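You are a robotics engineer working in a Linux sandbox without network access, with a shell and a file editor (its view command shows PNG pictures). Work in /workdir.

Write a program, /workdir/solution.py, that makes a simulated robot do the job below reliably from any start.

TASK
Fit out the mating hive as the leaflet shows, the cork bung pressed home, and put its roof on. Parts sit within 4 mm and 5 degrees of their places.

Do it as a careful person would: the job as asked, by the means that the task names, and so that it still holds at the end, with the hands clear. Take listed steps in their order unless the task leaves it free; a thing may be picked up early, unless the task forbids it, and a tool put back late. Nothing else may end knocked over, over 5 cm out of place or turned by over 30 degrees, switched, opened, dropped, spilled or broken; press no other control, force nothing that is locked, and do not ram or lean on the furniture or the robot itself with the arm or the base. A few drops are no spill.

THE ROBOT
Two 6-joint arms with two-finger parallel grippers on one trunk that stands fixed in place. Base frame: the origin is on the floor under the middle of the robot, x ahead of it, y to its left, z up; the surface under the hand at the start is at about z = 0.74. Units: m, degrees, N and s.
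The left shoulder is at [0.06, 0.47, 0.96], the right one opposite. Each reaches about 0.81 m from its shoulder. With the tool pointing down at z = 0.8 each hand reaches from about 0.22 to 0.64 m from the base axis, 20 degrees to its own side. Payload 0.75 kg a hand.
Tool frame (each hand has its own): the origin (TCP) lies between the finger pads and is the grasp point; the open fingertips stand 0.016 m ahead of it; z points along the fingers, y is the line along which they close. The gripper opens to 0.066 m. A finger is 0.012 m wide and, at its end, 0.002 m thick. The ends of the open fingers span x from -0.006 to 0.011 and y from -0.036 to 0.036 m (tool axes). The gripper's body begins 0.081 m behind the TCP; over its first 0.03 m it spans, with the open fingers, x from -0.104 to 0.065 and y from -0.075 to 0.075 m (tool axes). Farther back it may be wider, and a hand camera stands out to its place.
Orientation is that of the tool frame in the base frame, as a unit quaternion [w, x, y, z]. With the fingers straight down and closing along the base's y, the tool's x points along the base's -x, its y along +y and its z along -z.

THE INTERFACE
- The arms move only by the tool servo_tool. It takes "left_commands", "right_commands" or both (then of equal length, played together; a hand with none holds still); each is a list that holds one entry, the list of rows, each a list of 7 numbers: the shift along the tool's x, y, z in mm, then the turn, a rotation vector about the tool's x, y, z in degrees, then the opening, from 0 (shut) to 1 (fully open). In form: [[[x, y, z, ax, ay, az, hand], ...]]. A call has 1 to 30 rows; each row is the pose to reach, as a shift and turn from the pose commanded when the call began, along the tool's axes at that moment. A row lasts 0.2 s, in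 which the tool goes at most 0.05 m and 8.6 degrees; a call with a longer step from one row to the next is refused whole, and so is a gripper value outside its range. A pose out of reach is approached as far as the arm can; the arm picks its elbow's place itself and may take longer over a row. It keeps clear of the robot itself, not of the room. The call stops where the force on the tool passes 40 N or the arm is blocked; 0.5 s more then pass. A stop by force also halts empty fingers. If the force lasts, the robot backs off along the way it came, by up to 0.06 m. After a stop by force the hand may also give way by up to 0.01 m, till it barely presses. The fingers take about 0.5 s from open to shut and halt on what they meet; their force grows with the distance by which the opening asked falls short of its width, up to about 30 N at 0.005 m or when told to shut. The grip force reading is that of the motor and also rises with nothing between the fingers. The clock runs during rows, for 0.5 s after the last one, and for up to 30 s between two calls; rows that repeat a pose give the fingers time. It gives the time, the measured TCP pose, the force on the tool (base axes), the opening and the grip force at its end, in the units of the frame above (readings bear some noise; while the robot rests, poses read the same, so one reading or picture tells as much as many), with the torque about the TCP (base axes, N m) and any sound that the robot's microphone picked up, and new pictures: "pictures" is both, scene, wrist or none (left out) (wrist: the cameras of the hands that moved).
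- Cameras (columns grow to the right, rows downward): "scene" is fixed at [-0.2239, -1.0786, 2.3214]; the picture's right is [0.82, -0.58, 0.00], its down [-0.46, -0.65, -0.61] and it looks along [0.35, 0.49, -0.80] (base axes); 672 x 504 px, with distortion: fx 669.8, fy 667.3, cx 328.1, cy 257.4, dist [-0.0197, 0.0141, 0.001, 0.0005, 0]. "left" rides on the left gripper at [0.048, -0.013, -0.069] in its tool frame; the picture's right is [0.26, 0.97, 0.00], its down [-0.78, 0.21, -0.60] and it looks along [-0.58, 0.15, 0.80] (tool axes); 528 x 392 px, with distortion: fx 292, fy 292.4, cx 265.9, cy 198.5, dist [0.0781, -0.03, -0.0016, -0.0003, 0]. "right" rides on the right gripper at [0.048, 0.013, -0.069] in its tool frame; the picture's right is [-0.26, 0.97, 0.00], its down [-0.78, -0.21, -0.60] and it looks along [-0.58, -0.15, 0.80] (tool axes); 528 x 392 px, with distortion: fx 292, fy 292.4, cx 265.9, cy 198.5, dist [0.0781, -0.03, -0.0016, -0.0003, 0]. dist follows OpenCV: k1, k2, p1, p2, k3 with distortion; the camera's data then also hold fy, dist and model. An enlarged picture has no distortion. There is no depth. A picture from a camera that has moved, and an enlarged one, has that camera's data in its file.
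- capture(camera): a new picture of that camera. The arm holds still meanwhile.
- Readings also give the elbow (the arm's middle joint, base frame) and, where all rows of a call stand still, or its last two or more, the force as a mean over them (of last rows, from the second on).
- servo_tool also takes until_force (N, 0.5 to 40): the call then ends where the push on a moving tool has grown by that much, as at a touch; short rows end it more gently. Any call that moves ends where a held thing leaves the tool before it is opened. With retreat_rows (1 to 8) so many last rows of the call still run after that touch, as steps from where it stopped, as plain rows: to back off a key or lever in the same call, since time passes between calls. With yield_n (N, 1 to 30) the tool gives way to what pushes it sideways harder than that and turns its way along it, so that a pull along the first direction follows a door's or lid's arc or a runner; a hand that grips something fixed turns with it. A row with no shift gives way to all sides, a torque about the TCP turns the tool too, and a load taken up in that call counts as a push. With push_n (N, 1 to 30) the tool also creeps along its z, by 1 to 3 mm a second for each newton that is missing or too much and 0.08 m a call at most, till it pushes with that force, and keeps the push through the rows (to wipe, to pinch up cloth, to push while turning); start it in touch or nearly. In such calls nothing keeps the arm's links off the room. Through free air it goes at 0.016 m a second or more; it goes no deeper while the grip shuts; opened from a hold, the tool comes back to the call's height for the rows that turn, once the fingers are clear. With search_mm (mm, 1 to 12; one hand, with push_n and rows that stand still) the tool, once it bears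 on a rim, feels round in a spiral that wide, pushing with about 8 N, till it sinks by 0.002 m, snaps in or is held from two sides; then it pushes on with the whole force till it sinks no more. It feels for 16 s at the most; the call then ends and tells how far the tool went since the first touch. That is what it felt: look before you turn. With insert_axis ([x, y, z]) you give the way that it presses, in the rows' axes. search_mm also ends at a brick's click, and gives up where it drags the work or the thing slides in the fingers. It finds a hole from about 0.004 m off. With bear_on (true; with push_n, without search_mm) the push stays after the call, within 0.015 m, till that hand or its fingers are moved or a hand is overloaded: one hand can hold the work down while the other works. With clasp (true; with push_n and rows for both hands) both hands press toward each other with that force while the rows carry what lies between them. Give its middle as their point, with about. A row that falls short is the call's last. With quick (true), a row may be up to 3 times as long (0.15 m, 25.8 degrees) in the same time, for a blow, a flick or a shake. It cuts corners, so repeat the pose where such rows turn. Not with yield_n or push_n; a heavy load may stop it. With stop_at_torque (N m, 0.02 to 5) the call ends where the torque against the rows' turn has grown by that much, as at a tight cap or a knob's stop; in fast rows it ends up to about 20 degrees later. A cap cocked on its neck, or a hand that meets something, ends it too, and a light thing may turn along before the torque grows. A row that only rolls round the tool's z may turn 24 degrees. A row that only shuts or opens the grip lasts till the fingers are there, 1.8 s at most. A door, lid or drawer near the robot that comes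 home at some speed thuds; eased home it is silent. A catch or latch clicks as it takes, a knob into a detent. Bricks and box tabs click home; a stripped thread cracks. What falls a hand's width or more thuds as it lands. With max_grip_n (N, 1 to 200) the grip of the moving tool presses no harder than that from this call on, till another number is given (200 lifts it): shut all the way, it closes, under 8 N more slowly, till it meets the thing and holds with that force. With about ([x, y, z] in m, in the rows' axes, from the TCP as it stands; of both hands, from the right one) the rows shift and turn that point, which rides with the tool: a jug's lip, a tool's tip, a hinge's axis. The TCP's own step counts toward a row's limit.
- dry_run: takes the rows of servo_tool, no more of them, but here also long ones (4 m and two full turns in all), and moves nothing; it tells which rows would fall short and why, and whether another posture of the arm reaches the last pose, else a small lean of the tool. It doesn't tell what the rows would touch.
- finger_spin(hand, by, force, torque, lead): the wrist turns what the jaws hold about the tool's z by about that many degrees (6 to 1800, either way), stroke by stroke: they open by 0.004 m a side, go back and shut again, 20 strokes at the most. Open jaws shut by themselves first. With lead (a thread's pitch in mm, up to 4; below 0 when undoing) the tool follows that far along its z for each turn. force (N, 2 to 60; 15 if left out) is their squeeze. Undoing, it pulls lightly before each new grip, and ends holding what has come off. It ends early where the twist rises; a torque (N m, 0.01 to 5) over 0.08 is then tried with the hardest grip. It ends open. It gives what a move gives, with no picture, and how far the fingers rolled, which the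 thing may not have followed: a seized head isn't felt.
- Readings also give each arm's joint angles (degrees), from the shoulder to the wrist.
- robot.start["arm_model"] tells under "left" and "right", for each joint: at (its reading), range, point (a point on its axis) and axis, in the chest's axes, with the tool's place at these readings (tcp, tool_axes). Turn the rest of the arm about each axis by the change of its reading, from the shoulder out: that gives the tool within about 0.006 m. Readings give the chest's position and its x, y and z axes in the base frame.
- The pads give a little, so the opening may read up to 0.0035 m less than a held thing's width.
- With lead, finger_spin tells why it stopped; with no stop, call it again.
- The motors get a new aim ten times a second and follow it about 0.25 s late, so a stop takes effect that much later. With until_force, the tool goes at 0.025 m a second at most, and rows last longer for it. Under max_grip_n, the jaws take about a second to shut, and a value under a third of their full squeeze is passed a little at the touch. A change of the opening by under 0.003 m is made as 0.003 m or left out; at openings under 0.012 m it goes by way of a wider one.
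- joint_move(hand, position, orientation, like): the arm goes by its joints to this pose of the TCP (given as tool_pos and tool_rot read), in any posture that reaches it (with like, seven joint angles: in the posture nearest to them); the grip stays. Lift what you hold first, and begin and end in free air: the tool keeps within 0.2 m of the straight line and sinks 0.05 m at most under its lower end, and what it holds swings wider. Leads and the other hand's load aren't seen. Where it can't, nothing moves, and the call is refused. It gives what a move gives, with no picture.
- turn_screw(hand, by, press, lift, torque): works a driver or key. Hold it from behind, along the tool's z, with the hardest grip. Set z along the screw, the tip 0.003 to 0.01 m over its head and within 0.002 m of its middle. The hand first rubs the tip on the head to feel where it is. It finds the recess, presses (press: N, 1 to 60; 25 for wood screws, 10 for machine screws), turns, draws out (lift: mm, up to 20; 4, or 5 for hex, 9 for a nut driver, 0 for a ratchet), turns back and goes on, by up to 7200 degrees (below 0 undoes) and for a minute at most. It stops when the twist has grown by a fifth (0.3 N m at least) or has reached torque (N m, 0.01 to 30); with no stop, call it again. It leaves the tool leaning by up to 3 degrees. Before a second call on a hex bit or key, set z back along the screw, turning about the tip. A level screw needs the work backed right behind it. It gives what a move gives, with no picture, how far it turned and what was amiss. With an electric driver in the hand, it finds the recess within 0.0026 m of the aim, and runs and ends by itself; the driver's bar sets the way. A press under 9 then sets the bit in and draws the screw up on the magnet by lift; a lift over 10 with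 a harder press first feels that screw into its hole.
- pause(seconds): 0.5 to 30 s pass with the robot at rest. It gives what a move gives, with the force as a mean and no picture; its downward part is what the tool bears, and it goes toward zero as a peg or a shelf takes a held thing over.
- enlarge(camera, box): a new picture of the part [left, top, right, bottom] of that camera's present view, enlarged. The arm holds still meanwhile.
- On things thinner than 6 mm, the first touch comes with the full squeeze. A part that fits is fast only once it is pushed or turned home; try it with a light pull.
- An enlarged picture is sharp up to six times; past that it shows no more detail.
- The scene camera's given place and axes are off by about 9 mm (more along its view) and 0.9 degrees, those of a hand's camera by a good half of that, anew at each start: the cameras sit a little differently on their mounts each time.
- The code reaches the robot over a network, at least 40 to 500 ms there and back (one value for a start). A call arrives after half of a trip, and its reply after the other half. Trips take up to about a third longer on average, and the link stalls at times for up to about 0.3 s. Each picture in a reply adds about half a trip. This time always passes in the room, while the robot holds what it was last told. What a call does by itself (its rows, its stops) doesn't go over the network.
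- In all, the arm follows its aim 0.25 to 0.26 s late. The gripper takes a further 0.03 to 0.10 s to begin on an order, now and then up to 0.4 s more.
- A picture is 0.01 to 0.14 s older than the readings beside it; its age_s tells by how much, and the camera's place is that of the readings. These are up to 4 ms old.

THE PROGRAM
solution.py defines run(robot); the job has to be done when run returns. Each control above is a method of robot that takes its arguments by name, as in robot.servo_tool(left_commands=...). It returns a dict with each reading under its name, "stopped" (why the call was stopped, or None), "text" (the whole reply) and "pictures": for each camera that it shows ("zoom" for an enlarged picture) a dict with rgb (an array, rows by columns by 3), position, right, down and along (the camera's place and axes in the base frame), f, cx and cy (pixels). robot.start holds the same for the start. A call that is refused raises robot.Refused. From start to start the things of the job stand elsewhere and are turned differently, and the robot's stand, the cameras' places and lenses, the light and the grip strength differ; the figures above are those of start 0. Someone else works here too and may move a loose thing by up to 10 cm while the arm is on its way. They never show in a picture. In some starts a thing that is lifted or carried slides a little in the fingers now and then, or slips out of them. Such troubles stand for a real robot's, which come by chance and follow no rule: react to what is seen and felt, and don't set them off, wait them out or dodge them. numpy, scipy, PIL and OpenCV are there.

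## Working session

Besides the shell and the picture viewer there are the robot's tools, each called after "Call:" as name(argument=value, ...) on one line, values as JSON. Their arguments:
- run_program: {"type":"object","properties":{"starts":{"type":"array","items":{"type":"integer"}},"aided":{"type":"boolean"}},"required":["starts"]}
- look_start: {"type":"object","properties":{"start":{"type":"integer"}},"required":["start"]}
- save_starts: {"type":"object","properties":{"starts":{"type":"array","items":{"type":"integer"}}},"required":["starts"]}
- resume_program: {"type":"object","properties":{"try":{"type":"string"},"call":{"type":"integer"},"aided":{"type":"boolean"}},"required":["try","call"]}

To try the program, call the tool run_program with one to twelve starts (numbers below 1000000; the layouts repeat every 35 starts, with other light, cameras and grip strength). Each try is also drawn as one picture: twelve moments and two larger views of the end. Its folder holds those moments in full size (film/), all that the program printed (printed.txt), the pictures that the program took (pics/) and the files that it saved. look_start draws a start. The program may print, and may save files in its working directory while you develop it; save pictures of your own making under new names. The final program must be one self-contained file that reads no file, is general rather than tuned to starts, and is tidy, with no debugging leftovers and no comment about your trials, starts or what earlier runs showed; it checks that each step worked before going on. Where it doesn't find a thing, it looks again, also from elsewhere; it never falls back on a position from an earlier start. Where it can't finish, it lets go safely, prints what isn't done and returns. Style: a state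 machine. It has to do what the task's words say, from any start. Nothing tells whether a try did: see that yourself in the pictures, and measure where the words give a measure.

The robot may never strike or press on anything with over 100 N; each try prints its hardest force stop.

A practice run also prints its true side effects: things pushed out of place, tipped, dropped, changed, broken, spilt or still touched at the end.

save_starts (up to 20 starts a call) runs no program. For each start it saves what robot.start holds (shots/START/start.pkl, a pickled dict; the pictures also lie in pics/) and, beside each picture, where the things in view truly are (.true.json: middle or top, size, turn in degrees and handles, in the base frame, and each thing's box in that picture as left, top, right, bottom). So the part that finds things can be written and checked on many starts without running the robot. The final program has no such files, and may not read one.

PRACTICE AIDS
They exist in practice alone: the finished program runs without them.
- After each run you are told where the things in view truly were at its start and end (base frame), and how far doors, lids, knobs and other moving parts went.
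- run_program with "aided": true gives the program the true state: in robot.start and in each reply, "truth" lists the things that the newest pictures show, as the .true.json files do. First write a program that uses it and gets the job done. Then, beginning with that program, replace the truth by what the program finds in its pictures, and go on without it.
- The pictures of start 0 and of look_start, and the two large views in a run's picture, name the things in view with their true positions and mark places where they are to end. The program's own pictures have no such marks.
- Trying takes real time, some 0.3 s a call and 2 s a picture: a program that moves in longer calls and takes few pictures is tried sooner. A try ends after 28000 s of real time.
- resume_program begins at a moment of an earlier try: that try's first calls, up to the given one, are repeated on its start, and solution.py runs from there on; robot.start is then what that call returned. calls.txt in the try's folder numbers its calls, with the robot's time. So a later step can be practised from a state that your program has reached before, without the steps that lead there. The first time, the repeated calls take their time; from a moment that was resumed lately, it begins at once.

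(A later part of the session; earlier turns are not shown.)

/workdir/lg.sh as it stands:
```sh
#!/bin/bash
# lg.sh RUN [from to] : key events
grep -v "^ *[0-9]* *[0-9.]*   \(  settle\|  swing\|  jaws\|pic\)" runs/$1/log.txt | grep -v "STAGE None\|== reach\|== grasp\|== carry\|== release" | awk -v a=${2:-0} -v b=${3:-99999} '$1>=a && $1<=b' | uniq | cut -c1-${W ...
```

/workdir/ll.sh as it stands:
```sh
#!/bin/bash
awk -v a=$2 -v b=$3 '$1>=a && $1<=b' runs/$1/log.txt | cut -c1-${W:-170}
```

```bash
cd /workdir && for s in 140 142 143 144 147 148 152 153 155 156 159; do echo "== $s"; grep -E "push|TEXT|RELEASED cork.*TRUE" runs/018_start$s/log.txt | cut -c1-170; done; cat src/b_parts.py | sed -n 60,125p
```

```text
== 140
 598 1130.4 TEXT heard: snap
 598 1130.4   push 12 at [-0.3  0.7  0.6  0.5  0.3  0.1] force [4.5, 10.3, 18.2] 
 608 1142.0 RELEASED cork off [0.2 0.3 0.7 0.5 0.2 0.2] TRUE [ 0.2 -0.4  1.6] tilt 1 yaw 36 
== 142
 732 1648.5 TEXT heard: snap
 732 1648.5   push 12 at [-0.8  0.7 -0.   0.4  0.3 -0.1] force [10.3, 4.9, 19.2] 
 742 1661.7 RELEASED cork off [-0.6  0.4  0.3 -0.2 -0.4 -0.1] TRUE [-0.2 -0.2  0.5] tilt 0 yaw -38 
== 143
 600 1046.8 TEXT heard: snap
 600 1046.8   push 12 at [ 1.7 -1.3 -0.3 -0.4 -0.7 -0.5] force [-0.1, 0.5, 15.8] 
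 610 1058.6 RELEASED cork off [ 0.3 -0.   0.2 -0.   0.1 -0.1] TRUE [-0.4 -0.7  0.7] tilt 0 yaw -47 
== 144
 746 1521.7 TEXT heard: snap
 746 1521.7   push 12 at [ 0.1 -0.7 -0.3 -0.6 -0.2 -0. ] force [3.4, -2.6, 15.6] 
 756 1532.9 RELEASED cork off [-0.4  0.3  0.4 -0.1 -0.1 -0.1] TRUE [-1.1 -0.5  0.6] tilt 0 yaw -81 
== 147
 580 1081.8 TEXT heard: snap
 580 1081.8   push 12 at [ 0.1  0.8 -0.2  0.8 -0.3  0. ] force [-1.4, -1.6, 16.5] 
 590 1091.6 RELEASED cork off [-0.2  0.1  0.2 -0.1 -0.1  0.3] TRUE [ 0.7 -0.3  0.5] tilt 0 yaw -89 
== 148
 584 1064.0 TEXT heard: snap
 584 1064.0   push 12 at [ 0.9  0.6  0.6  0.3 -0.3 -0.4] force [8.4, 6.4, 17.0] 
 594 1075.4 RELEASED cork off [ 0.3 -0.1  1.9  0.1 -0.1  0. ] TRUE [0.5 0.5 1.7] tilt 0 yaw 80 
== 152
 613 1368.6 TEXT heard: snap
 613 1368.6   push 12 at [-0.5 -0.1  0.1 -0.2  0.6  0.1] force [6.8, 6.5, 14.9] 
 623 1381.2 RELEASED cork off [-0.2 -0.1  0.7  0.2  0.   0.1] TRUE [0.  0.1 0.6] tilt 0 yaw -9 
== 153
 815 1591.7 TEXT heard: snap
 815 1591.7   push 12 at [-1.4 -0.2 -1.   0.3  0.6 -0. ] force [-1.1, -1.1, 14.2] 
 825 1602.7 RELEASED cork off [ 0.3 -0.   0.1  0.   0.1  0.1] TRUE [-0.3 -0.1  0.6] tilt 0 yaw 0 (2.3s)
== 155
 665 1505.8 TEXT heard: snap
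 665 1505.8   push 12 at [-0.4  0.  -0.2 -0.1  0.3 -0.1] force [3.8, 4.4, 14.9] 
 675 1519.2 RELEASED cork off [-0.  -0.3  0.3  0.2  0.  -0.1] TRUE [ 0.3 -0.   0.7] tilt 0 yaw -33 
== 156
 723 1464.0 TEXT heard: snap
 723 1464.0   push 12 at [ 0.3  0.8 -1.6  0.   0.3 -0.5] force [-2.8, -0.1, 13.8] 
 733 1475.0 RELEASED cork off [ 0.4  0.2  0.6  0.1  0.6 -0. ] TRUE [-0.5  0.7  1.3] tilt 1 yaw 76 
== 159
 605 1184.9 TEXT heard: snap
 605 1184.9   push 12 at [-1.1 -1.2 -0.1 -0.4  0.8  0.1] force [3.0, 3.4, 16.9] 
 615 1197.1 RELEASED cork off [-0.2 -0.5  0.6  0.  -0.1 -0.2] TRUE [0.1 0.9 0.8] tilt 0 yaw 57 
    corner = np.c_[23.3 + 3.7 * np.cos(a), 52.3 + 3.7 * np.sin(a)]
    solids = [(cuboid(-24.1, 24.1, -53.1, 53.1, 0, 4), 'white'), (cuboid(-24.1, 24.1, -1.9, 1.9, 4, 44), 'white')]
    for s in (-1, 1):
        end = np.vstack([corner[1:], corner[1:] * (-1, 1)]) * (1, s)
        solids += [(cuboid(s * 24.1, s * 27, -53.4, 53.4, 2, 44), 'white'), (prism(end, 2, 2, 44), 'white')]
    return Shape(solids)


def frame_shape():
    solids = [(cuboid(-7.9, 7.9, -64.3, 64.3, -11.2, 0), 'wood'), (cuboid(-5.6, 5.6, -48.7, 48.7, -100.3, -94.9), 'wood'),
              (cuboid(-1, 1, -43.3, 43.3, -94.9, -11.2), 'wax')]
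    return Shape(solids + [(cuboid(-5.6, 5.6, s * 43.3, s * 48.7, -94.9, -11.2), 'wood') for s in (-1, 1)])


def catalogue():
    leans = (-45, -35, -24, -12, 0, 12, 24, 35, 45)
    one_way = (0, 12, 24, 35, 45, 55)
    bar = [grip for y in (0, -25, 25) for grip in grips((0, y, -4), 90, 15.8, leans, abs(y) / 40)]
    walls = [(x, 63.5 * s, 0) for x in (-62, -28, 6, 48, 75) for s in (-1, 1)] + [(102 * s, y, 90) for y in (-35, 0, 35) for s in (-1, 1)]
    wall = [grip for x, y, heading in walls for grip in grips((x, y, 118), heading, 12, (-45, -24, 0, 24, 45))]
    slots = [('stand', shift(x, 0, BAR_TOP), STAND_GATES) for x in STAND_SLOTS]
    plate = [(-22, 0), (22, 0), (24.9, 3), (24.9, 84), (-24.9, 84), (-24.9, 3)]
    return {
        'box': Kind(box_shape(), grips=wall),
        'stand': Kind(stand_shape()),
        'block': Kind(Shape([(cuboid(-40, 40, -50, 50, 0, 4.5), 'wood'), (cuboid(-40, 40, 0, 50, 4.5, 35), 'wood'),
                             (cuboid(-40, 40, -42, -32.6, 4.5, 35), 'wood'), (cuboid(-40, 40, -27.4, -18, 4.5, 35), 'wood')],
                            [(circle(8.4, 35, 0, 25), UP)])),
        'feeder': Kind(feeder_shape(), HALF_TURN,
                       grips((0, 0, 35), 0, 3.8, leans + (-55, 55)) + grips((0, 0, 33), 90, 54, leans + (-55, 55), 0.5), gates=(47.5,)),
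        'float': Kind(Shape([(lathe((21, 0), (22, 1), (22, 7), (21, 8)), 'wood'), (lathe((7, 8), (7, 34), (5, 36)), 'wood')]),
                      ROUND, grips((0, 0, 26), 0, 14, one_way), gates=(40,)),
        'excluder': Kind(Shape([(cuboid(-7.9, 7.9, -64.3, 64.3, -11.2, 0), 'red'), (cuboid(-1.5, 1.5, -56, 56, -109, -11.2), 'steel')]),
                         HALF_TURN, bar, (), (110, 93.5, 18.5), slots),
        'frame': Kind(frame_shape(), HALF_TURN, bar, (), (107.5, 18.5), slots),
        'slide': Kind(Shape([(prism(plate, 1, -2.6, 0), 'yellow'), (cuboid(-7.7, 7.7, -25, -2.6, 67, 83), 'yellow')],
                            [(prism([(-15, 4), (15, 4), (15, 22), (-15, 22)], 1, -2.6), FRONT)], 2),
                      grips=grips((0, -15, 75), 90, 15.6, (-65, -55, -45, -35, -24, -12, -4), upright=-20)
                      + grips((0, -3, 66), 90, 49.8, (25, 35, 45, 55), 0.5, 35)
                      + grips((0, -3, 62), 90, 49.8, (70, 90, 110), 0.5, 75, (0, -10, 10, -20, 20)),
                      rests=(turn('x', 71.5), turn('x', -90)), falls=tuple(turn('x', [56, 41, 25, -60])), gates=(117, 56.5),
                      berths=[('block', shift(0, -30, 4.5) @ flip @ shift(y=1.3), (30.5,)) for flip in HALF_TURN]),
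        'crown board': Kind(Shape([(cuboid(-103, 103, -64.5, 64.5, 0, 6), 'wood'), (cuboid(-7.3, 7.3, -20.8, 20.8, 6, 23.5), 'red')],
                                  [(circle(11.6, 6, 67.5), UP), (circle(7.6, 6, -62), UP)]),
                            grips=grips((0, 0, 15), 90, 14.6, leans) + grips((0, 0, 15), 0, 42, leans, 0.6), gates=(6,),
                            berths=[('stand', shift(x, 0, 124.5) @ turn('z', a), ()) for x in (-40, 0, 40) for a in (60, 90, 120)]),
        'cork': Kind(Shape([(lathe((10.5, 0), (11.5, 6)), 'plain'), (lathe((15, 6), (15, 20), (13, 22)), 'wood')], gap=2),
                     ROUND, grips((0, 0, 14.5), 0, 30, one_way), gates=(6,)),
        'cage': Kind(Shape([(lathe((6.8, 0), (6.8, 50)), 'orange'), (lathe((10.9, 50), (10.9, 65), (8.9, 67)), 'orange')], gap=2),
                     ROUND, grips((0, 0, 58.5), 0, 21.8, one_way) + grips((0, 0, 58.5), 0, 21.8, (70, 85, 100), 3, 70),
                     rests=(EYE4, turn('x', 85.3)), falls=(turn('x', 55),), gates=(50,), berths=[('block', shift(0, 25, 4.5), (30.5,))]),
        'roof': Kind(Shape([(cuboid(-119.9, 119.9, -81.6, 81.6, 34.6, 40.2), 'zinc'), (cuboid(-117.7, 117.7, -79, 79, 0, 34.6), 'skirt'),
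                            (cuboid(-28.8, 28.8, -6.4, 6.4, 40.2, 61.3), 'red')], gap=4), HALF_TURN,
                     grips((0, 0, 52), 0, 16.5, leans) + grips((0, 0, 52), 90, 57.6, leans, 1.0), gates=(27, 9.5)),
    }


# The leaflet's steps: each part, what it goes into, and where. The box has the feeder at +x and its entrance at -y.
STEPS = [('feeder', 'box', shift(67.5, 0, 77.3)),
         ('float', 'feeder', shift(0, -27.6, 4.1)), ('float', 'feeder', shift(0, 27.6, 4.1)),
         ('excluder', 'box', shift(23, 0, BAR_TOP)),
         ('frame', 'box', shift(-11, 0, BAR_TOP)), ('frame', 'box', shift(-45, 0, BAR_TOP)), ('frame', 'box', shift(-79, 0, BAR_TOP)),
         ('slide', 'box', shift(-45, -70.2, 13.5)),
         ('crown board', 'box', shift(0, 0, 124.6)),
         ('cork', 'crown board', shift(67.5, 0, 0)), ('cage', 'crown board', shift(-62, 0, -44)),
         ('roof', 'box', shift(0, 0, 121))]
```

```bash
cd /workdir && W=150 ./lg.sh 018_start142 33 60; echo ...; W=160 ./ll.sh 018_start142 484 520 | grep -v "settle\|swing"; echo; W=150 ./lg.sh 018_start142 280 400 | grep -v "lower\|in hand"
```

```text
  33  102.5 FOUND stand [430.3  77.1 740. ] vs truth [6.2 1.  0.3] tilt 0/0
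  33  102.5 look_down [429.  79. 440.   0.   0.] missing [] (7.4s)
  33  102.5 PLAN feeder 0.0 R0>box 
  37  145.3 == recover feeder Lost(feeder)
  38  149.1 == seek feeder 
  41  157.1 PLAN feeder 0.0 R0>box 
  45  185.5 PLAN feeder 0.0 R0>box 
  57  205.0   in hand [-0.5 -0.1 -0.7 -0.1 -0.2 -0. ] 
  59  217.1 == insert feeder 
...
 484 1095.4   pic 143 right box True 0.75/1 0.75/0 len 437 moved [-0.2 -0.   0.1 -0.  -0.  -0. ] vs truth [ 0.8 -3.5  0.2] tilt 0/0
 484 1095.4   pic 143 right frame True 0.78/0 0.81/2 len 504 moved [-0.   0.1  0.1  0.   0.   0.1] vs truth [ 1.2 -4.4 -0.2] tilt 1/0
 485 1100.2   lower -1.5 height 1.8 at [-0.9  1.   1.4  0.3  0.1 -0.1] 
 485 1100.2   gate 18.5 True height 1.8 at [-0.9  1.   1.4  0.3  0.1 -0.1] (3.3s)
 485 1100.2 == release frame 
 486 1101.7     jaws right 21 -> 21.1 force 0.4 
 489 1107.4     jaws right 66 -> 65.8 force 0.1 
 491 1108.8   pic 144 right box True 0.67/29 0.68/4 len 1322 moved [-2.2  0.6 -0.6 -0.   0.2 -0.1] vs truth [ 0.8 -7.5  0.2] tilt 0/0
 491 1108.8   pic 144 right frame True 0.84/1 0.84/2 len 747 moved [-0.3  0.9 -0.3  0.4  0.9 -0.4] vs truth [ 0.9 -4.9 -1. ] tilt 0/1
 492 1108.8   pic 145 left box True 0.66/10 0.66/1 len 2019 moved [-0.1  0.1 -0.1  0.   0.1 -0.1] vs truth [ 0.8 -7.5  0.2] tilt 0/0
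 492 1108.8   pic 145 left frame True 0.84/0 0.84/1 len 289 moved [-0.1  0.2 -0.  -0.4 -0.1  0. ] vs truth [ 0.8 -4.9 -1.1] tilt 0/1
 492 1108.8 RELEASED frame off [-0.3  1.1 -0.3  0.1  0.8 -0.4] TRUE [1.5 0.7 1. ] tilt 0 yaw 0 
 492 1108.8 PLAN slide 27.9 R71>(430,-336) R35>block R12>box (4.1s)
 492 1108.8 PLAN slide 27.9 R71>(430,-336) R35>block R12>box (3.6s)
 492 1108.8 STAGE None (4.8s)
 492 1108.8 PLAN slide 27.9 R71>(430,-336) R35>block R12>box (3.1s)
 492 1108.8 == reach slide 
 496 1135.1   pic 146 right slide False 0.15/0 0.24/5 len 389 moved [0. 0. 0. 0. 0. 0.] vs truth [-4.5  1.7 -1.9] tilt 71/73
 496 1135.1 == recover slide Lost(slide)
 498 1141.6 == seek slide 
 501 1148.9   pic 147 right slide False 0.24/9 0.25/2 len 399 moved [0. 0. 0. 0. 0. 0.] vs truth [9.2 1.7 0.1] tilt 71/73
 505 1160.3   pic 148 right box True 0.58/2 0.57/1 len 984 moved [-2.7  0.1 -0.5 -0.1  0.1 -0. ] vs truth [ 0.8 -7.5  0.2] tilt 0/0
 505 1160.3   pic 148 right roof True 0.71/19 0.72/1 len 1192 moved [-2.4 -1.4  2.6 -0.  -0.1  0. ] vs truth [ 0.3 -4.6 -0.1] tilt 0/0
 506 1160.3   pic 149 right try slide 0.91 0.80 [ 642.8 -330.6  744. ]
 506 1160.3 FOUND slide [ 620.6 -293.   741.2] vs truth [-0.1 -6.8 -0.3] tilt 71/69
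 506 1160.3 look_down [ 675.  -346.8  440.     0.     0. ] missing [] (5.9s)
 506 1160.3 PLAN slide 21.5 R70>(392,-358) R45>block R12>box (3.1s)
 506 1160.3 STAGE None 
 506 1160.3 PLAN slide 21.5 R70>(392,-358) R45>block R12>box (3.6s)
 506 1160.3 == reach slide 
 509 1180.8   pic 150 right slide True 0.83/6 0.83/0 len 190 moved [ 2.  -0.8 -1.1  0.4 -0.   0.3] vs truth [ 0.2 -6.5 -1.6] tilt 71/70
 509 1180.8 == grasp slide 
 512 1185.3   pic 151 right slide True 0.82/1 0.82/0 len 192 moved [-0.   0.  -0.2  0.2  0.  -0. ] vs truth [ 0.2 -6.6 -1.8] tilt 71/70
 518 1196.5     jaws right 0 -> 48.9 force 30.2 

 291  723.4 == insert frame 
 309  753.7   gate 110.0 True height 17.3 at [ 0.1 -0.  17.1 -0.2  0.  -0.1] (2.7s)
 322  772.4   gate 12.5 True height 0.4 at [-0.   0.9  0.4  0.1  0.1  0.1] 
 329  781.1 RELEASED frame off [0.3 0.8 0.2 0.1 0.1 0.3] TRUE [-0.6  1.5  1. ] tilt 0 yaw 1 
 329  781.1 PLAN frame 1.0 R24>box 
 345  826.3 == insert frame 
 355  838.8   gate 107.5 False height 105.3 at [  1.4   0.8 104.7   0.5   0.3   0.1] (3.3s)
 366  861.0   gate 107.5 True height 24.6 at [-0.2  0.4 24.6  0.   0.1 -0.1] (3.1s)
 378  879.6   gate 18.5 True height -0.0 at [-0.6  0.7 -0.1  0.1  0.1  0. ] (3.3s)
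 385  888.2 RELEASED frame off [-1.   0.9  0.2 -0.   0.2  0.1] TRUE [-1.5  0.6  1. ] tilt 0 yaw 0 (2.0s)
 385  888.2 PLAN frame 11.7 L24>stand R24>box (6.7s)
 385  888.2 PLAN frame 11.7 L24>stand R24>box (6.5s)
```

```bash
cd /workdir && grep -H -E "STOPPED|TEXT" runs/01[3578]_start*/log.txt runs/00[89]_*/log.txt runs/01[01]_*/log.txt 2>/dev/null | grep -v snap | cut -c1-200 | head -40; echo; for d in runs/01[578]_start*; do echo -n "$(basename $d): "; grep "== recover" $d/log.txt | head -4 | awk '{printf "%s %s %s; ", $1,$5,$6}'; echo; done | grep ";"
```

```text
runs/013_start10/log.txt: 662 1031.0 STOPPED servo_tool stopped in row 1 (right hand): the force on the tool passed its limit at 40 N (the readings are from after the stop); the commanded pose is now 
runs/015_start81/log.txt: 921 1748.3 STOPPED servo_tool stopped in row 5 (right hand): the held thing left the tool; the commanded pose is now the measured one
runs/015_start81/log.txt: 921 1748.3 TEXT stopped in row 5 (right hand): the held thing left the tool; the commanded pose is now the measured one
runs/015_start81/log.txt: 934 1769.6 STOPPED servo_tool stopped in row 6 (right hand): the held thing left the tool; the commanded pose is now the measured one
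runs/015_start81/log.txt: 934 1769.6 TEXT stopped in row 6 (right hand): the held thing left the tool; the commanded pose is now the measured one
runs/017_start107/log.txt: 686 1426.9 STOPPED servo_tool stopped in row 5 (right hand): the held thing left the tool; the commanded pose is now the measured one
runs/017_start107/log.txt: 686 1426.9 TEXT stopped in row 5 (right hand): the held thing left the tool; the commanded pose is now the measured one
runs/017_start121/log.txt: 466 1151.5 TEXT heard: thud

015_start70: 567 slide Stuck('the; 
015_start71: 266 frame Stuck('no; 
015_start73: 32 feeder Lost(feeder); 626 cage Stuck('no; 627 cage Stuck('no; 627 cage Stuck('no; 
015_start76: 80 float Lost(float); 158 excluder Lost(excluder); 
015_start80: 482 slide Lost(slide); 
015_start81: 666 crown board; 921 roof Stopped('stopped; 934 roof Stopped('stopped; 
017_start105: 782 slide Stuck('the; 961 slide Stuck('the; 1154 slide Stuck('the; 1338 slide Stuck('the; 
017_start107: 512 crown board; 686 roof Stopped('stopped; 
017_start120: 46 feeder Lost(box); 
017_start121: 164 cork Lost(cork); 171 cork Lost(cork); 472 slide Lost(slide); 
018_start142: 37 feeder Lost(feeder); 496 slide Lost(slide); 
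018_start144: 94 float Lost(float); 
018_start147: 125 float Lost(float); 
018_start152: 576 cork Lost(cork); 
018_start153: 38 feeder Lost(feeder); 
018_start157: 109 box Lost(box); 116 box Lost(box); 124 box Lost(box); 132 box Lost(box); 
```

```bash
cd /workdir && cat src/g_plan.py
```

```text
# --------------------------------------------------------------------------------------- planning

Leg = namedtuple('Leg', 'arm grip site')    # an arm takes a thing with a grip and brings it to a site
MIDAIR = [shift(x, y, BENCH + z) @ turn('z', heading) for x, y, z, heading in zip(*grid((300, 380), (-40, 40), (290, 330), range(0, 360, 20)))]


def on_bench(shape, rest, x, y, heading):
    """The pose of a shape that lies on the bench, turned as in rest, with its middle over x, y."""
    middle = apply(rest, shape.middle)[0]
    return shift(x, y, BENCH) @ turn('z', heading) @ shift(-middle[0], -middle[1], -apply(rest, shape.corners)[:, 2].min()) @ rest


def present_grip(thing):
    """The grip in which a thing is, with some leeway for how it differs from the one that was meant."""
    return Grip(inv(thing.local), thing.holder.grip.width, np.inf, 2.0)


class Planner:
    """Chooses arms and grips, and where a thing has to be put down or handed over on its way."""
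    REGRASP, HANDOVER = 6.0, 5.0

    def __init__(self, cell):
        self.cell, self.tried = cell, Counter()

    def shun(self, arm, tool):
        """Make a tool pose, on a thing or at a site, dearer for an arm, so that a new try goes another way."""
        self.tried[arm, tool.tobytes()] += 1

    def shunned(self, arm, tool):
        return 4 * self.tried[arm, tool.tobytes()]

    @staticmethod
    def reach(arm, tools, rise):
        """The strain of a move between each tool pose and that far above it, and the readings on the way."""
        q = arm.solve(shift(z=np.array([0, 0.15, 0.45, 1]) * rise).reshape(4, *[1] * (tools.ndim - 2), 4, 4) @ tools)
        return strain(q).max(0), q

    def postures(self, arm, thing, grips, site, bodies, taking):
        """For each symmetry and grip, the cost of taking the thing from the site, or else of leaving it there."""
        T = site.pose
        cost, q = self.reach(arm, T @ thing.kind.symmetry[:, None] @ np.array([grip.tool for grip in grips]), max(site.rise, HOVER))
        widths, leeway = (np.broadcast_to(values, cost.shape) for values in zip(*[(grip.width, grip.leeway) for grip in grips]))
        for width in np.unique(widths):
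            which = np.isfinite(cost) & (widths == width)
            if which.any():
                balls = arm.balls(q[:, which], min(width + 2 * (ROOM if taking else SLACK), OPEN))
                gap = clearance(*balls, bodies + [(thing.shape, T)] * taking, 4.0).min(0)
                cost[which] += 4 - gap + reserve((0.5 - gap - leeway[which]) / (0.5 + GRAZE))
        return cost

    def table(self, thing, grips, site, taking=True):
        """The cost at a site for each arm and grip, in one row, at the best symmetry."""
        bodies = self.cell.room + self.cell.bodies(thing)
        cost = np.array([self.postures(arm, thing, grips, site, bodies, taking).min(0) for arm in self.cell.arms])
        if grips[-1].leeway:
            cost[:, -1] += self.shunned(thing.holder, site.local @ thing.holder.grip.tool)
        return cost.ravel()

    def free_spots(self, thing, reserved=(), rests=None):
        """Sites on the bench with room all round: the nearest to the right arm, and the nearest to both arms."""
        x, y = grid(np.arange(290, 620, 20), np.arange(-740, 440, 20))
        left, right = (np.hypot(x - arm.shoulder[0, 3], y - arm.shoulder[1, 3]) for arm in self.cell.arms)
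        bodies, sites = self.cell.room[2:] + self.cell.bodies(thing) + list(reserved), []
        headings = (0,) if len(thing.kind.symmetry) > 2 else range(0, 360 // len(thing.kind.symmetry), 30)
        for rest in rests or thing.kind.rests:
            half = np.ptp(apply(rest, thing.shape.corners)[:, :2], axis=0) / 2
            footprint = np.stack(grid(*[np.linspace(-h, h, 2 + int(h / 10)) for h in half], [3]), 1)
            for heading in headings:
                T = on_bench(thing.shape, rest, x, y, heading)
                probes = apply(shift(x, y, BENCH) @ turn('z', heading), footprint)
                gap = clearance(probes, 0.0, bodies, 45.0)
                gap[(probes[..., :2] < self.cell.corner + 5).any((1, 2))] = 0
                for cost in (np.abs(right - 380), np.maximum(right, left - 60)):
                    best = np.where(gap > 14, cost - 3 * gap, np.inf).argmin()
                    if gap[best] > 14:
                        sites.append(Site(None, T[best], ()))
        return sites

    def berths(self, thing):
        """Free sites in the stand and in the block."""
        sites = [Site(getattr(self.cell, base), local, gates) for base, local, gates in thing.kind.berths]
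        return [site for site in sites if site.base.known and
                clearance(apply(site.pose, thing.shape.probes), 0.0, self.cell.bodies(thing, site.base)) > 5]

    def handovers(self, thing, grips, giver, givable):
        """For each grip of the giver and of the taker, the cost of the best handover, and the thing's pose in it."""
        tools, turned = np.array([grip.tool for grip in grips]), thing.kind.symmetry[:, None] @ np.array([grip.tool for grip in grips])
        cost, where = np.full((len(grips),) * 2, np.inf), np.zeros((len(grips),) * 2, int)
        if np.ptp((tools @ PINCH)[:, :3, 3], axis=0).max() < 10:
            return cost, where
        poses, taker = np.array(MIDAIR)[:, None] @ shift(z=-thing.shape.high[2]), giver.other
        giving, taking = self.reach(giver, poses @ tools, HOVER)[0], self.reach(taker, poses[:, None] @ turned, HOVER)[0]
        centres, radii = map(np.array, zip(*[taker.hand_balls(grip.width + 2 * ROOM) for grip in grips]))
        centres = apply(shift(z=[-HOVER, -12, 0, 12, HOVER])[:, None, None] @ turned, centres)
        for k in np.flatnonzero(givable & np.isfinite(giving).any(0)):
            gap = clearance(centres, radii[0], giver.hand_bodies(tools[k], grips[k].width + 2 * ROOM), 20.0).min(0)
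            total = (giving[:, k, None, None] + taking + np.where(gap > 7, (20 - gap) / 5, np.inf)).min(1)
            cost[k], where[k] = total.min(0), total.argmin(0)
        return cost, where

    def ways(self, thing, rounds):
        """The grips, and for each arm and grip the least cost of getting the thing into it, with the legs that do so.

        Each round allows the thing to be put down twice and handed over once."""
        arms, grips = self.cell.arms, list(thing.kind.grips)
        if thing.holder:
            grips.append(present_grip(thing))
        count, own = len(grips), np.array([grip.cost + self.shunned(arm, grip.tool) for arm in arms for grip in grips])
        if thing.holder:
            cost = np.where(np.arange(2 * count) == (arms.index(thing.holder) + 1) * count - 1, 0, np.inf)
        else:
            cost = self.table(thing, grips, thing.whereabouts) + own
        legs = [[Leg(arms[k // count], grips[k % count], None)] for k in range(2 * count)]

        def offer(k, price, source, site):
            if price < cost[k]:
                cost[k] = price
                legs[k] = legs[source][:-1] + [legs[source][-1]._replace(site=site), Leg(arms[k // count], grips[k % count], None)]

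        sites = [(site, self.table(thing, grips, site)) for site in self.berths(thing) + self.free_spots(thing)] if rounds else []
        for _ in range(rounds):
            for site, there in 2 * sites:
                source = (cost + there).argmin()
                for k, price in enumerate(cost[source] + there[source] + self.REGRASP + there + own):
                    offer(k, price, source, site)
            for first, giver in zip((0, count), arms):
                passing, where = self.handovers(thing, grips, giver, np.isfinite(cost[first:first + count]))
                passing += cost[first:first + count, None] + own[count - first:2 * count - first] + self.HANDOVER
                for k, source in enumerate(passing.argmin(0)):
                    site = Site(None, MIDAIR[where[source, k]] @ shift(z=-thing.shape.high[2]), None)
                    offer(count - first + k, passing[source, k], first + source, site)
        return grips, cost, legs

    def plan(self, thing, goals):
        """The cost and the legs of the best way to bring the thing to one of these sites."""
        best = np.inf, None
        for rounds, enough in enumerate((self.HANDOVER + 2, 2 * DEAR, np.inf)):
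            grips, cost, legs = self.ways(thing, rounds)
            for goal in goals:
                total = cost + self.table(thing, grips, goal, taking=False)
                k = total.argmin()
                if total[k] < best[0]:
                    best = total[k], legs[k][:-1] + [legs[k][-1]._replace(site=goal)]
            if best[0] < enough:
                break
        return best


class Stager:
    """Decides whether the box stands where the remaining steps can be done, and else where to drag it."""
    HOPELESS, WORTH = 200.0, 22.0

    def __init__(self, cell, planner):
        self.cell, self.planner = cell, planner

    def effort(self, place, urgent, ignored=(), limit=np.inf):
        """Roughly what the remaining steps cost with the box at this place, and with these things out of its way.

        If the next step is urgent, that is hard to do as things stand, it is planned in full."""
        cell, total = self.cell, 0.0
        fitted, saved = list(cell.fitted), [(thing.site, thing.parent, thing.local) for thing in cell.things]
        cell.box.local = place
        for thing in ignored:
            thing.site = None
        while len(cell.fitted) < len(STEPS) and total < limit:
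            thing, site = cell.task()
            taking = np.tile([grip.cost for grip in thing.kind.grips], 2)
            if thing not in ignored:
                taking = taking + self.planner.table(thing, thing.kind.grips, thing.whereabouts)
            leaving = self.planner.table(thing, thing.kind.grips, site, taking=False)
            indirect = taking.min() + leaving.min() + Planner.REGRASP * (1 + 2 / max((leaving < DEAR).sum(), 1))
            if urgent and np.isfinite(indirect) and cell.fitted == fitted and thing not in ignored:
                indirect = self.planner.plan(thing, [site])[0]
            total += min((taking + leaving).min(), indirect, self.HOPELESS)
            thing.site, thing.parent, thing.local = site, site.base, site.local
            cell.fitted.append(thing)
        cell.fitted[:] = fitted
        for thing, state in zip(cell.things, saved):
            thing.site, thing.parent, thing.local = state
        return total

    def track(self, places):
        """The box's poses on its straight ways to these places."""
        here = self.cell.box.pose
        return here + np.linspace(0.15, 1, 8)[:, None, None] * (places - here)[..., None, :, :]

    def drag(self, place):
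        """The cost and the legs of dragging the box to a place. A pull in line with its middle keeps it from turning."""
        box, grips, site = self.cell.box, self.cell.box.kind.grips, Site(None, place, ())
        way = (inv(box.pose) @ place)[:2, 3]
        points = np.array([(grip.tool @ PINCH)[:2, 3] for grip in grips])
        along, across = np.array([way, way[::-1] * (1, -1)]) @ points.T / norm(way)
        own = np.array([grip.cost for grip in grips]) + np.abs(across) / 20 + 3 * (along < 0)
        bodies = self.cell.room + self.cell.bodies(box, *self.cell.fitted)
        there = np.concatenate([self.planner.postures(arm, box, grips, site, bodies, False)[0] for arm in self.cell.arms])
        cost = np.tile(own, 2) + self.planner.table(box, grips, box.whereabouts) + there
        arm, k = divmod(cost.argmin(), len(grips))
        return cost.min(), [Leg(self.cell.arms[arm], grips[k], site)] if np.isfinite(cost.min()) else None

    def better_place(self, urgent):
        """A place that is worth dragging the box to, with the small parts that lie in the way; or None."""
        cell, box = self.cell, self.cell.box
        if np.isinf(self.planner.table(box, box.kind.grips, box.whereabouts).min()):
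            return None
        best = self.effort(box.pose, urgent) - self.WORTH, None
        if best[0] < self.WORTH:
            return None
        x, y = grid(np.arange(340, 620, 20), np.arange(-480, 120, 20))
        places = shift(x, y, BENCH) @ pose(rotation=box.pose[:3, :3])
        outline = apply(self.track(places), box.shape.probes[box.shape.probes[:, 2] < 14]).reshape(len(places), -1, 3)
        right, left = np.hypot(x - 60, y + 470), np.hypot(x - 60, y - 470)
        price = np.abs(right - 440) / 25 + left / 100 + norm(places[:, :2, 3] - box.pose[:2, 3], axis=1) / 100
        price[(outline[..., 0].min(1) < cell.corner[0] - 10) | (norm(places[:, :2, 3] - box.pose[:2, 3], axis=1) < 40)] = np.inf
        loose = [thing for thing in cell.things if thing.known and not thing.bases and thing is not box]
        gaps = np.array([clearance(outline, 0.0, [(thing.shape, thing.pose)], 30.0) for thing in loose])
        for thing, gap in zip(loose, gaps):
            now = clearance(apply(box.pose, box.shape.probes), 0.0, [(thing.shape, thing.pose)], 30.0)
            gap[gap > now - 1] = 30
            small = thing.shape.radius < 70 and thing.kind.grips
            movable = small and self.planner.table(thing, thing.kind.grips, thing.whereabouts).min() < DEAR
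            price += np.where(gap > 12, (30 - gap) / 18, Planner.REGRASP if movable else np.inf)
        for tried in range(40):
            k = price.argmin()
            if np.isfinite(price[k]) and (tried < 8 or best[0] > 3 * DEAR):
                blockers = [thing for thing, gap in zip(loose, gaps) if gap[k] <= 12]
                cost = self.drag(places[k])[0] / 2 + Planner.REGRASP * len(blockers)
                if cost < best[0]:
                    cost += self.effort(places[k], urgent, blockers, best[0] - cost)
                    best = min(best, (cost, (places[k], blockers)), key=lambda b: b[0])
                price[np.hypot(x - x[k], y - y[k]) < 45] = np.inf
        return best[1]
```

```bash
cd /workdir && W=170 ./ll.sh 015_start81 912 950 | grep -v "swing\|settle"; echo; W=170 ./ll.sh 017_start107 676 704 | grep -v "swing\|settle"; echo; grep -h "in hand" runs/01[78]_start*/log.txt | sed 's/.*in hand \[//; s/\]//' | awk '{d=sqrt($1*$1+$2*$2+$3*$3); a=sqrt($4*$4+$5*$5+$6*$6); if (d>3.5||a>4) print}' | head -40
```

```text
 919 1744.8     jaws right 0 -> 15.7 force 32.7 
 921 1748.3 STOPPED servo_tool stopped in row 5 (right hand): the held thing left the tool; the commanded pose is now the measured one
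 921 1748.3 TEXT stopped in row 5 (right hand): the held thing left the tool; the commanded pose is now the measured one
 921 1748.3 == recover roof Stopped('stopped in row 5 (right hand): the held thing left the tool; the commanded pose is now the measured one')
 921 1748.3 == seek roof 
 923 1751.7   pic 278 left box True 0.68/2 0.69/0 len 559 moved [ 0.7 -0.4  0.2 -0.  -0.1 -0. ] vs truth [-2.5 -3.8  0.4] tilt 0/0
 923 1751.7   pic 278 left roof True 0.74/0 0.74/0 len 1840 moved [ 0.5  0.5 -0.1 -0.1  0.1 -0.1] vs truth [-1.4 -3.3 -3.2] tilt 0/0
 923 1751.7 PLAN roof 0.0 R0>box 
 923 1751.7 STAGE None 
 923 1751.7 PLAN roof 0.0 R0>box 
 923 1751.7 == reach roof 
 925 1755.1   pic 279 right box None len 0 moved [0. 0. 0. 0. 0. 0.] vs truth [-2.5 -3.8  0.4] tilt 0/0
 925 1755.1   pic 279 right roof True 0.78/2 0.78/0 len 616 moved [ 0.   0.6 -0.2  0.1  0.2  0. ] vs truth [-1.4 -3.1 -3.3] tilt 0/0
 925 1755.1 == grasp roof 
 927 1757.5   pic 280 right roof True 0.77/2 0.77/0 len 524 moved [-0.4 -0.   0.3  0.  -0.  -0. ] vs truth [-1.5 -3.1 -3.2] tilt 0/0
 932 1765.7     jaws right 0 -> 15.7 force 33.4 
 934 1769.6 STOPPED servo_tool stopped in row 6 (right hand): the held thing left the tool; the commanded pose is now the measured one
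 934 1769.6 TEXT stopped in row 6 (right hand): the held thing left the tool; the commanded pose is now the measured one
 934 1769.6 == recover roof Stopped('stopped in row 6 (right hand): the held thing left the tool; the commanded pose is now the measured one')
 934 1769.6 == seek roof 
 936 1771.6   pic 281 left box True 0.69/1 0.69/1 len 567 moved [ 0.  -0.  -0.1  0.   0.  -0. ] vs truth [-2.5 -3.8  0.4] tilt 0/0
 936 1771.6   pic 281 left roof True 0.74/0 0.74/0 len 1856 moved [ 1.1 -0.3  0.1 -0.  -0.1  0.6] vs truth [-1.4 -4.1 -3.1] tilt 0/0
 936 1771.6 PLAN roof 0.0 R0>box 
 936 1771.6 STAGE None 
 936 1771.6 PLAN roof 0.0 R0>box 
 936 1771.6 == reach roof 
 938 1775.0   pic 282 right box None len 0 moved [0. 0. 0. 0. 0. 0.] vs truth [-2.5 -3.8  0.4] tilt 0/0
 938 1775.0   pic 282 right roof True 0.79/1 0.78/0 len 620 moved [-0.   0.5 -0.1  0.1  0.1  0. ] vs truth [-1.5 -4.  -3.1] tilt 0/0
 938 1775.0 == grasp roof 
 940 1777.5   pic 283 right roof True 0.76/1 0.75/0 len 504 moved [-0.2 -0.   0.1  0.  -0.1 -0.1] vs truth [-1.5 -4.  -3.1] tilt 0/0
 946 1787.0     jaws right 0 -> 15.7 force 33.1 
 949 1790.6   pic 284 right roof True 0.69/1 0.68/0 len 403 moved [ 0.2  0.2 -0.2  0.  -0.4 -0.2] vs truth [-5.  -3.8 -2.2] tilt 0/0
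 949 1790.6   in hand [-0.2 -0.2  0.2  0.   0.4  0.1] 
 949 1790.6 == carry roof 

 678 1413.3   pic 221 right roof True 0.81/12 0.81/9 len 628 moved [ 0.1 -0.8 -1.7 -0.4  0.1  0.1] vs truth [10.4  4.8 -0.5] tilt 0/0
 678 1413.3 == grasp roof 
 680 1415.8   pic 222 right roof True 0.77/2 0.75/1 len 478 moved [ 0.   0.2 -0.1 -0.1  0.1 -0. ] vs truth [10.4  4.9 -0.5] tilt 0/0
 684 1422.7     jaws right 0 -> 15.6 force 25.8 
 686 1426.9 STOPPED servo_tool stopped in row 5 (right hand): the held thing left the tool; the commanded pose is now the measured one
 686 1426.9 TEXT stopped in row 5 (right hand): the held thing left the tool; the commanded pose is now the measured one
 686 1426.9 == recover roof Stopped('stopped in row 5 (right hand): the held thing left the tool; the commanded pose is now the measured one')
 687 1429.5 == seek roof 
 689 1432.9   pic 223 right roof True 0.70/2 0.70/1 len 1913 moved [ 0.1  1.3 -0.4  0.3 -0.2 -0.5] vs truth [10.   4.8 -0.5] tilt 0/0
 689 1432.9 PLAN roof 0.3 R12>box 
 689 1432.9 STAGE None 
 689 1432.9 PLAN roof 0.3 R12>box 
 689 1432.9 == reach roof 
 691 1437.3   pic 224 right roof True 0.79/8 0.79/4 len 598 moved [ 0.1 -0.7 -0.5 -0.3  0.2  0.2] vs truth [10.1  5.  -0.5] tilt 0/0
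 691 1437.3 == grasp roof 
 693 1439.8   pic 225 right roof True 0.76/1 0.76/1 len 486 moved [-0.1 -0.  -0.  -0.1  0.1 -0. ] vs truth [10.1  5.  -0.5] tilt 0/0
 698 1448.2     jaws right 0 -> 15.6 force 25.6 
 701 1452.0   pic 226 right roof True 0.64/1 0.64/0 len 371 moved [-0.2  0.1  0.3 -0.1 -0.  -0.2] vs truth [10.2  5.4  0.1] tilt 0/0
 701 1452.0   in hand [-0.2 -0.1 -0.3 -0.1  0.   0.2] 
 701 1452.0 == carry roof 
 703 1463.6 == insert roof 

 8.7 -0.  -0.   1.5 -0.3 -0.6 
 6.9  0.  -3.8 -0.8 -1.8  1.3 
-2.1  0.1  6.8 -0.1 -0.8  0.  
-4.4  1.2  1.9  1.2  1.7  0.  
-4.9  1.2  2.5  1.2  0.8 -0.2 
 0.9  0.   3.1  1.1  3.9 -0.2 
-0.2 -0.6  5.8  2.1  7.7 -1.8 
```

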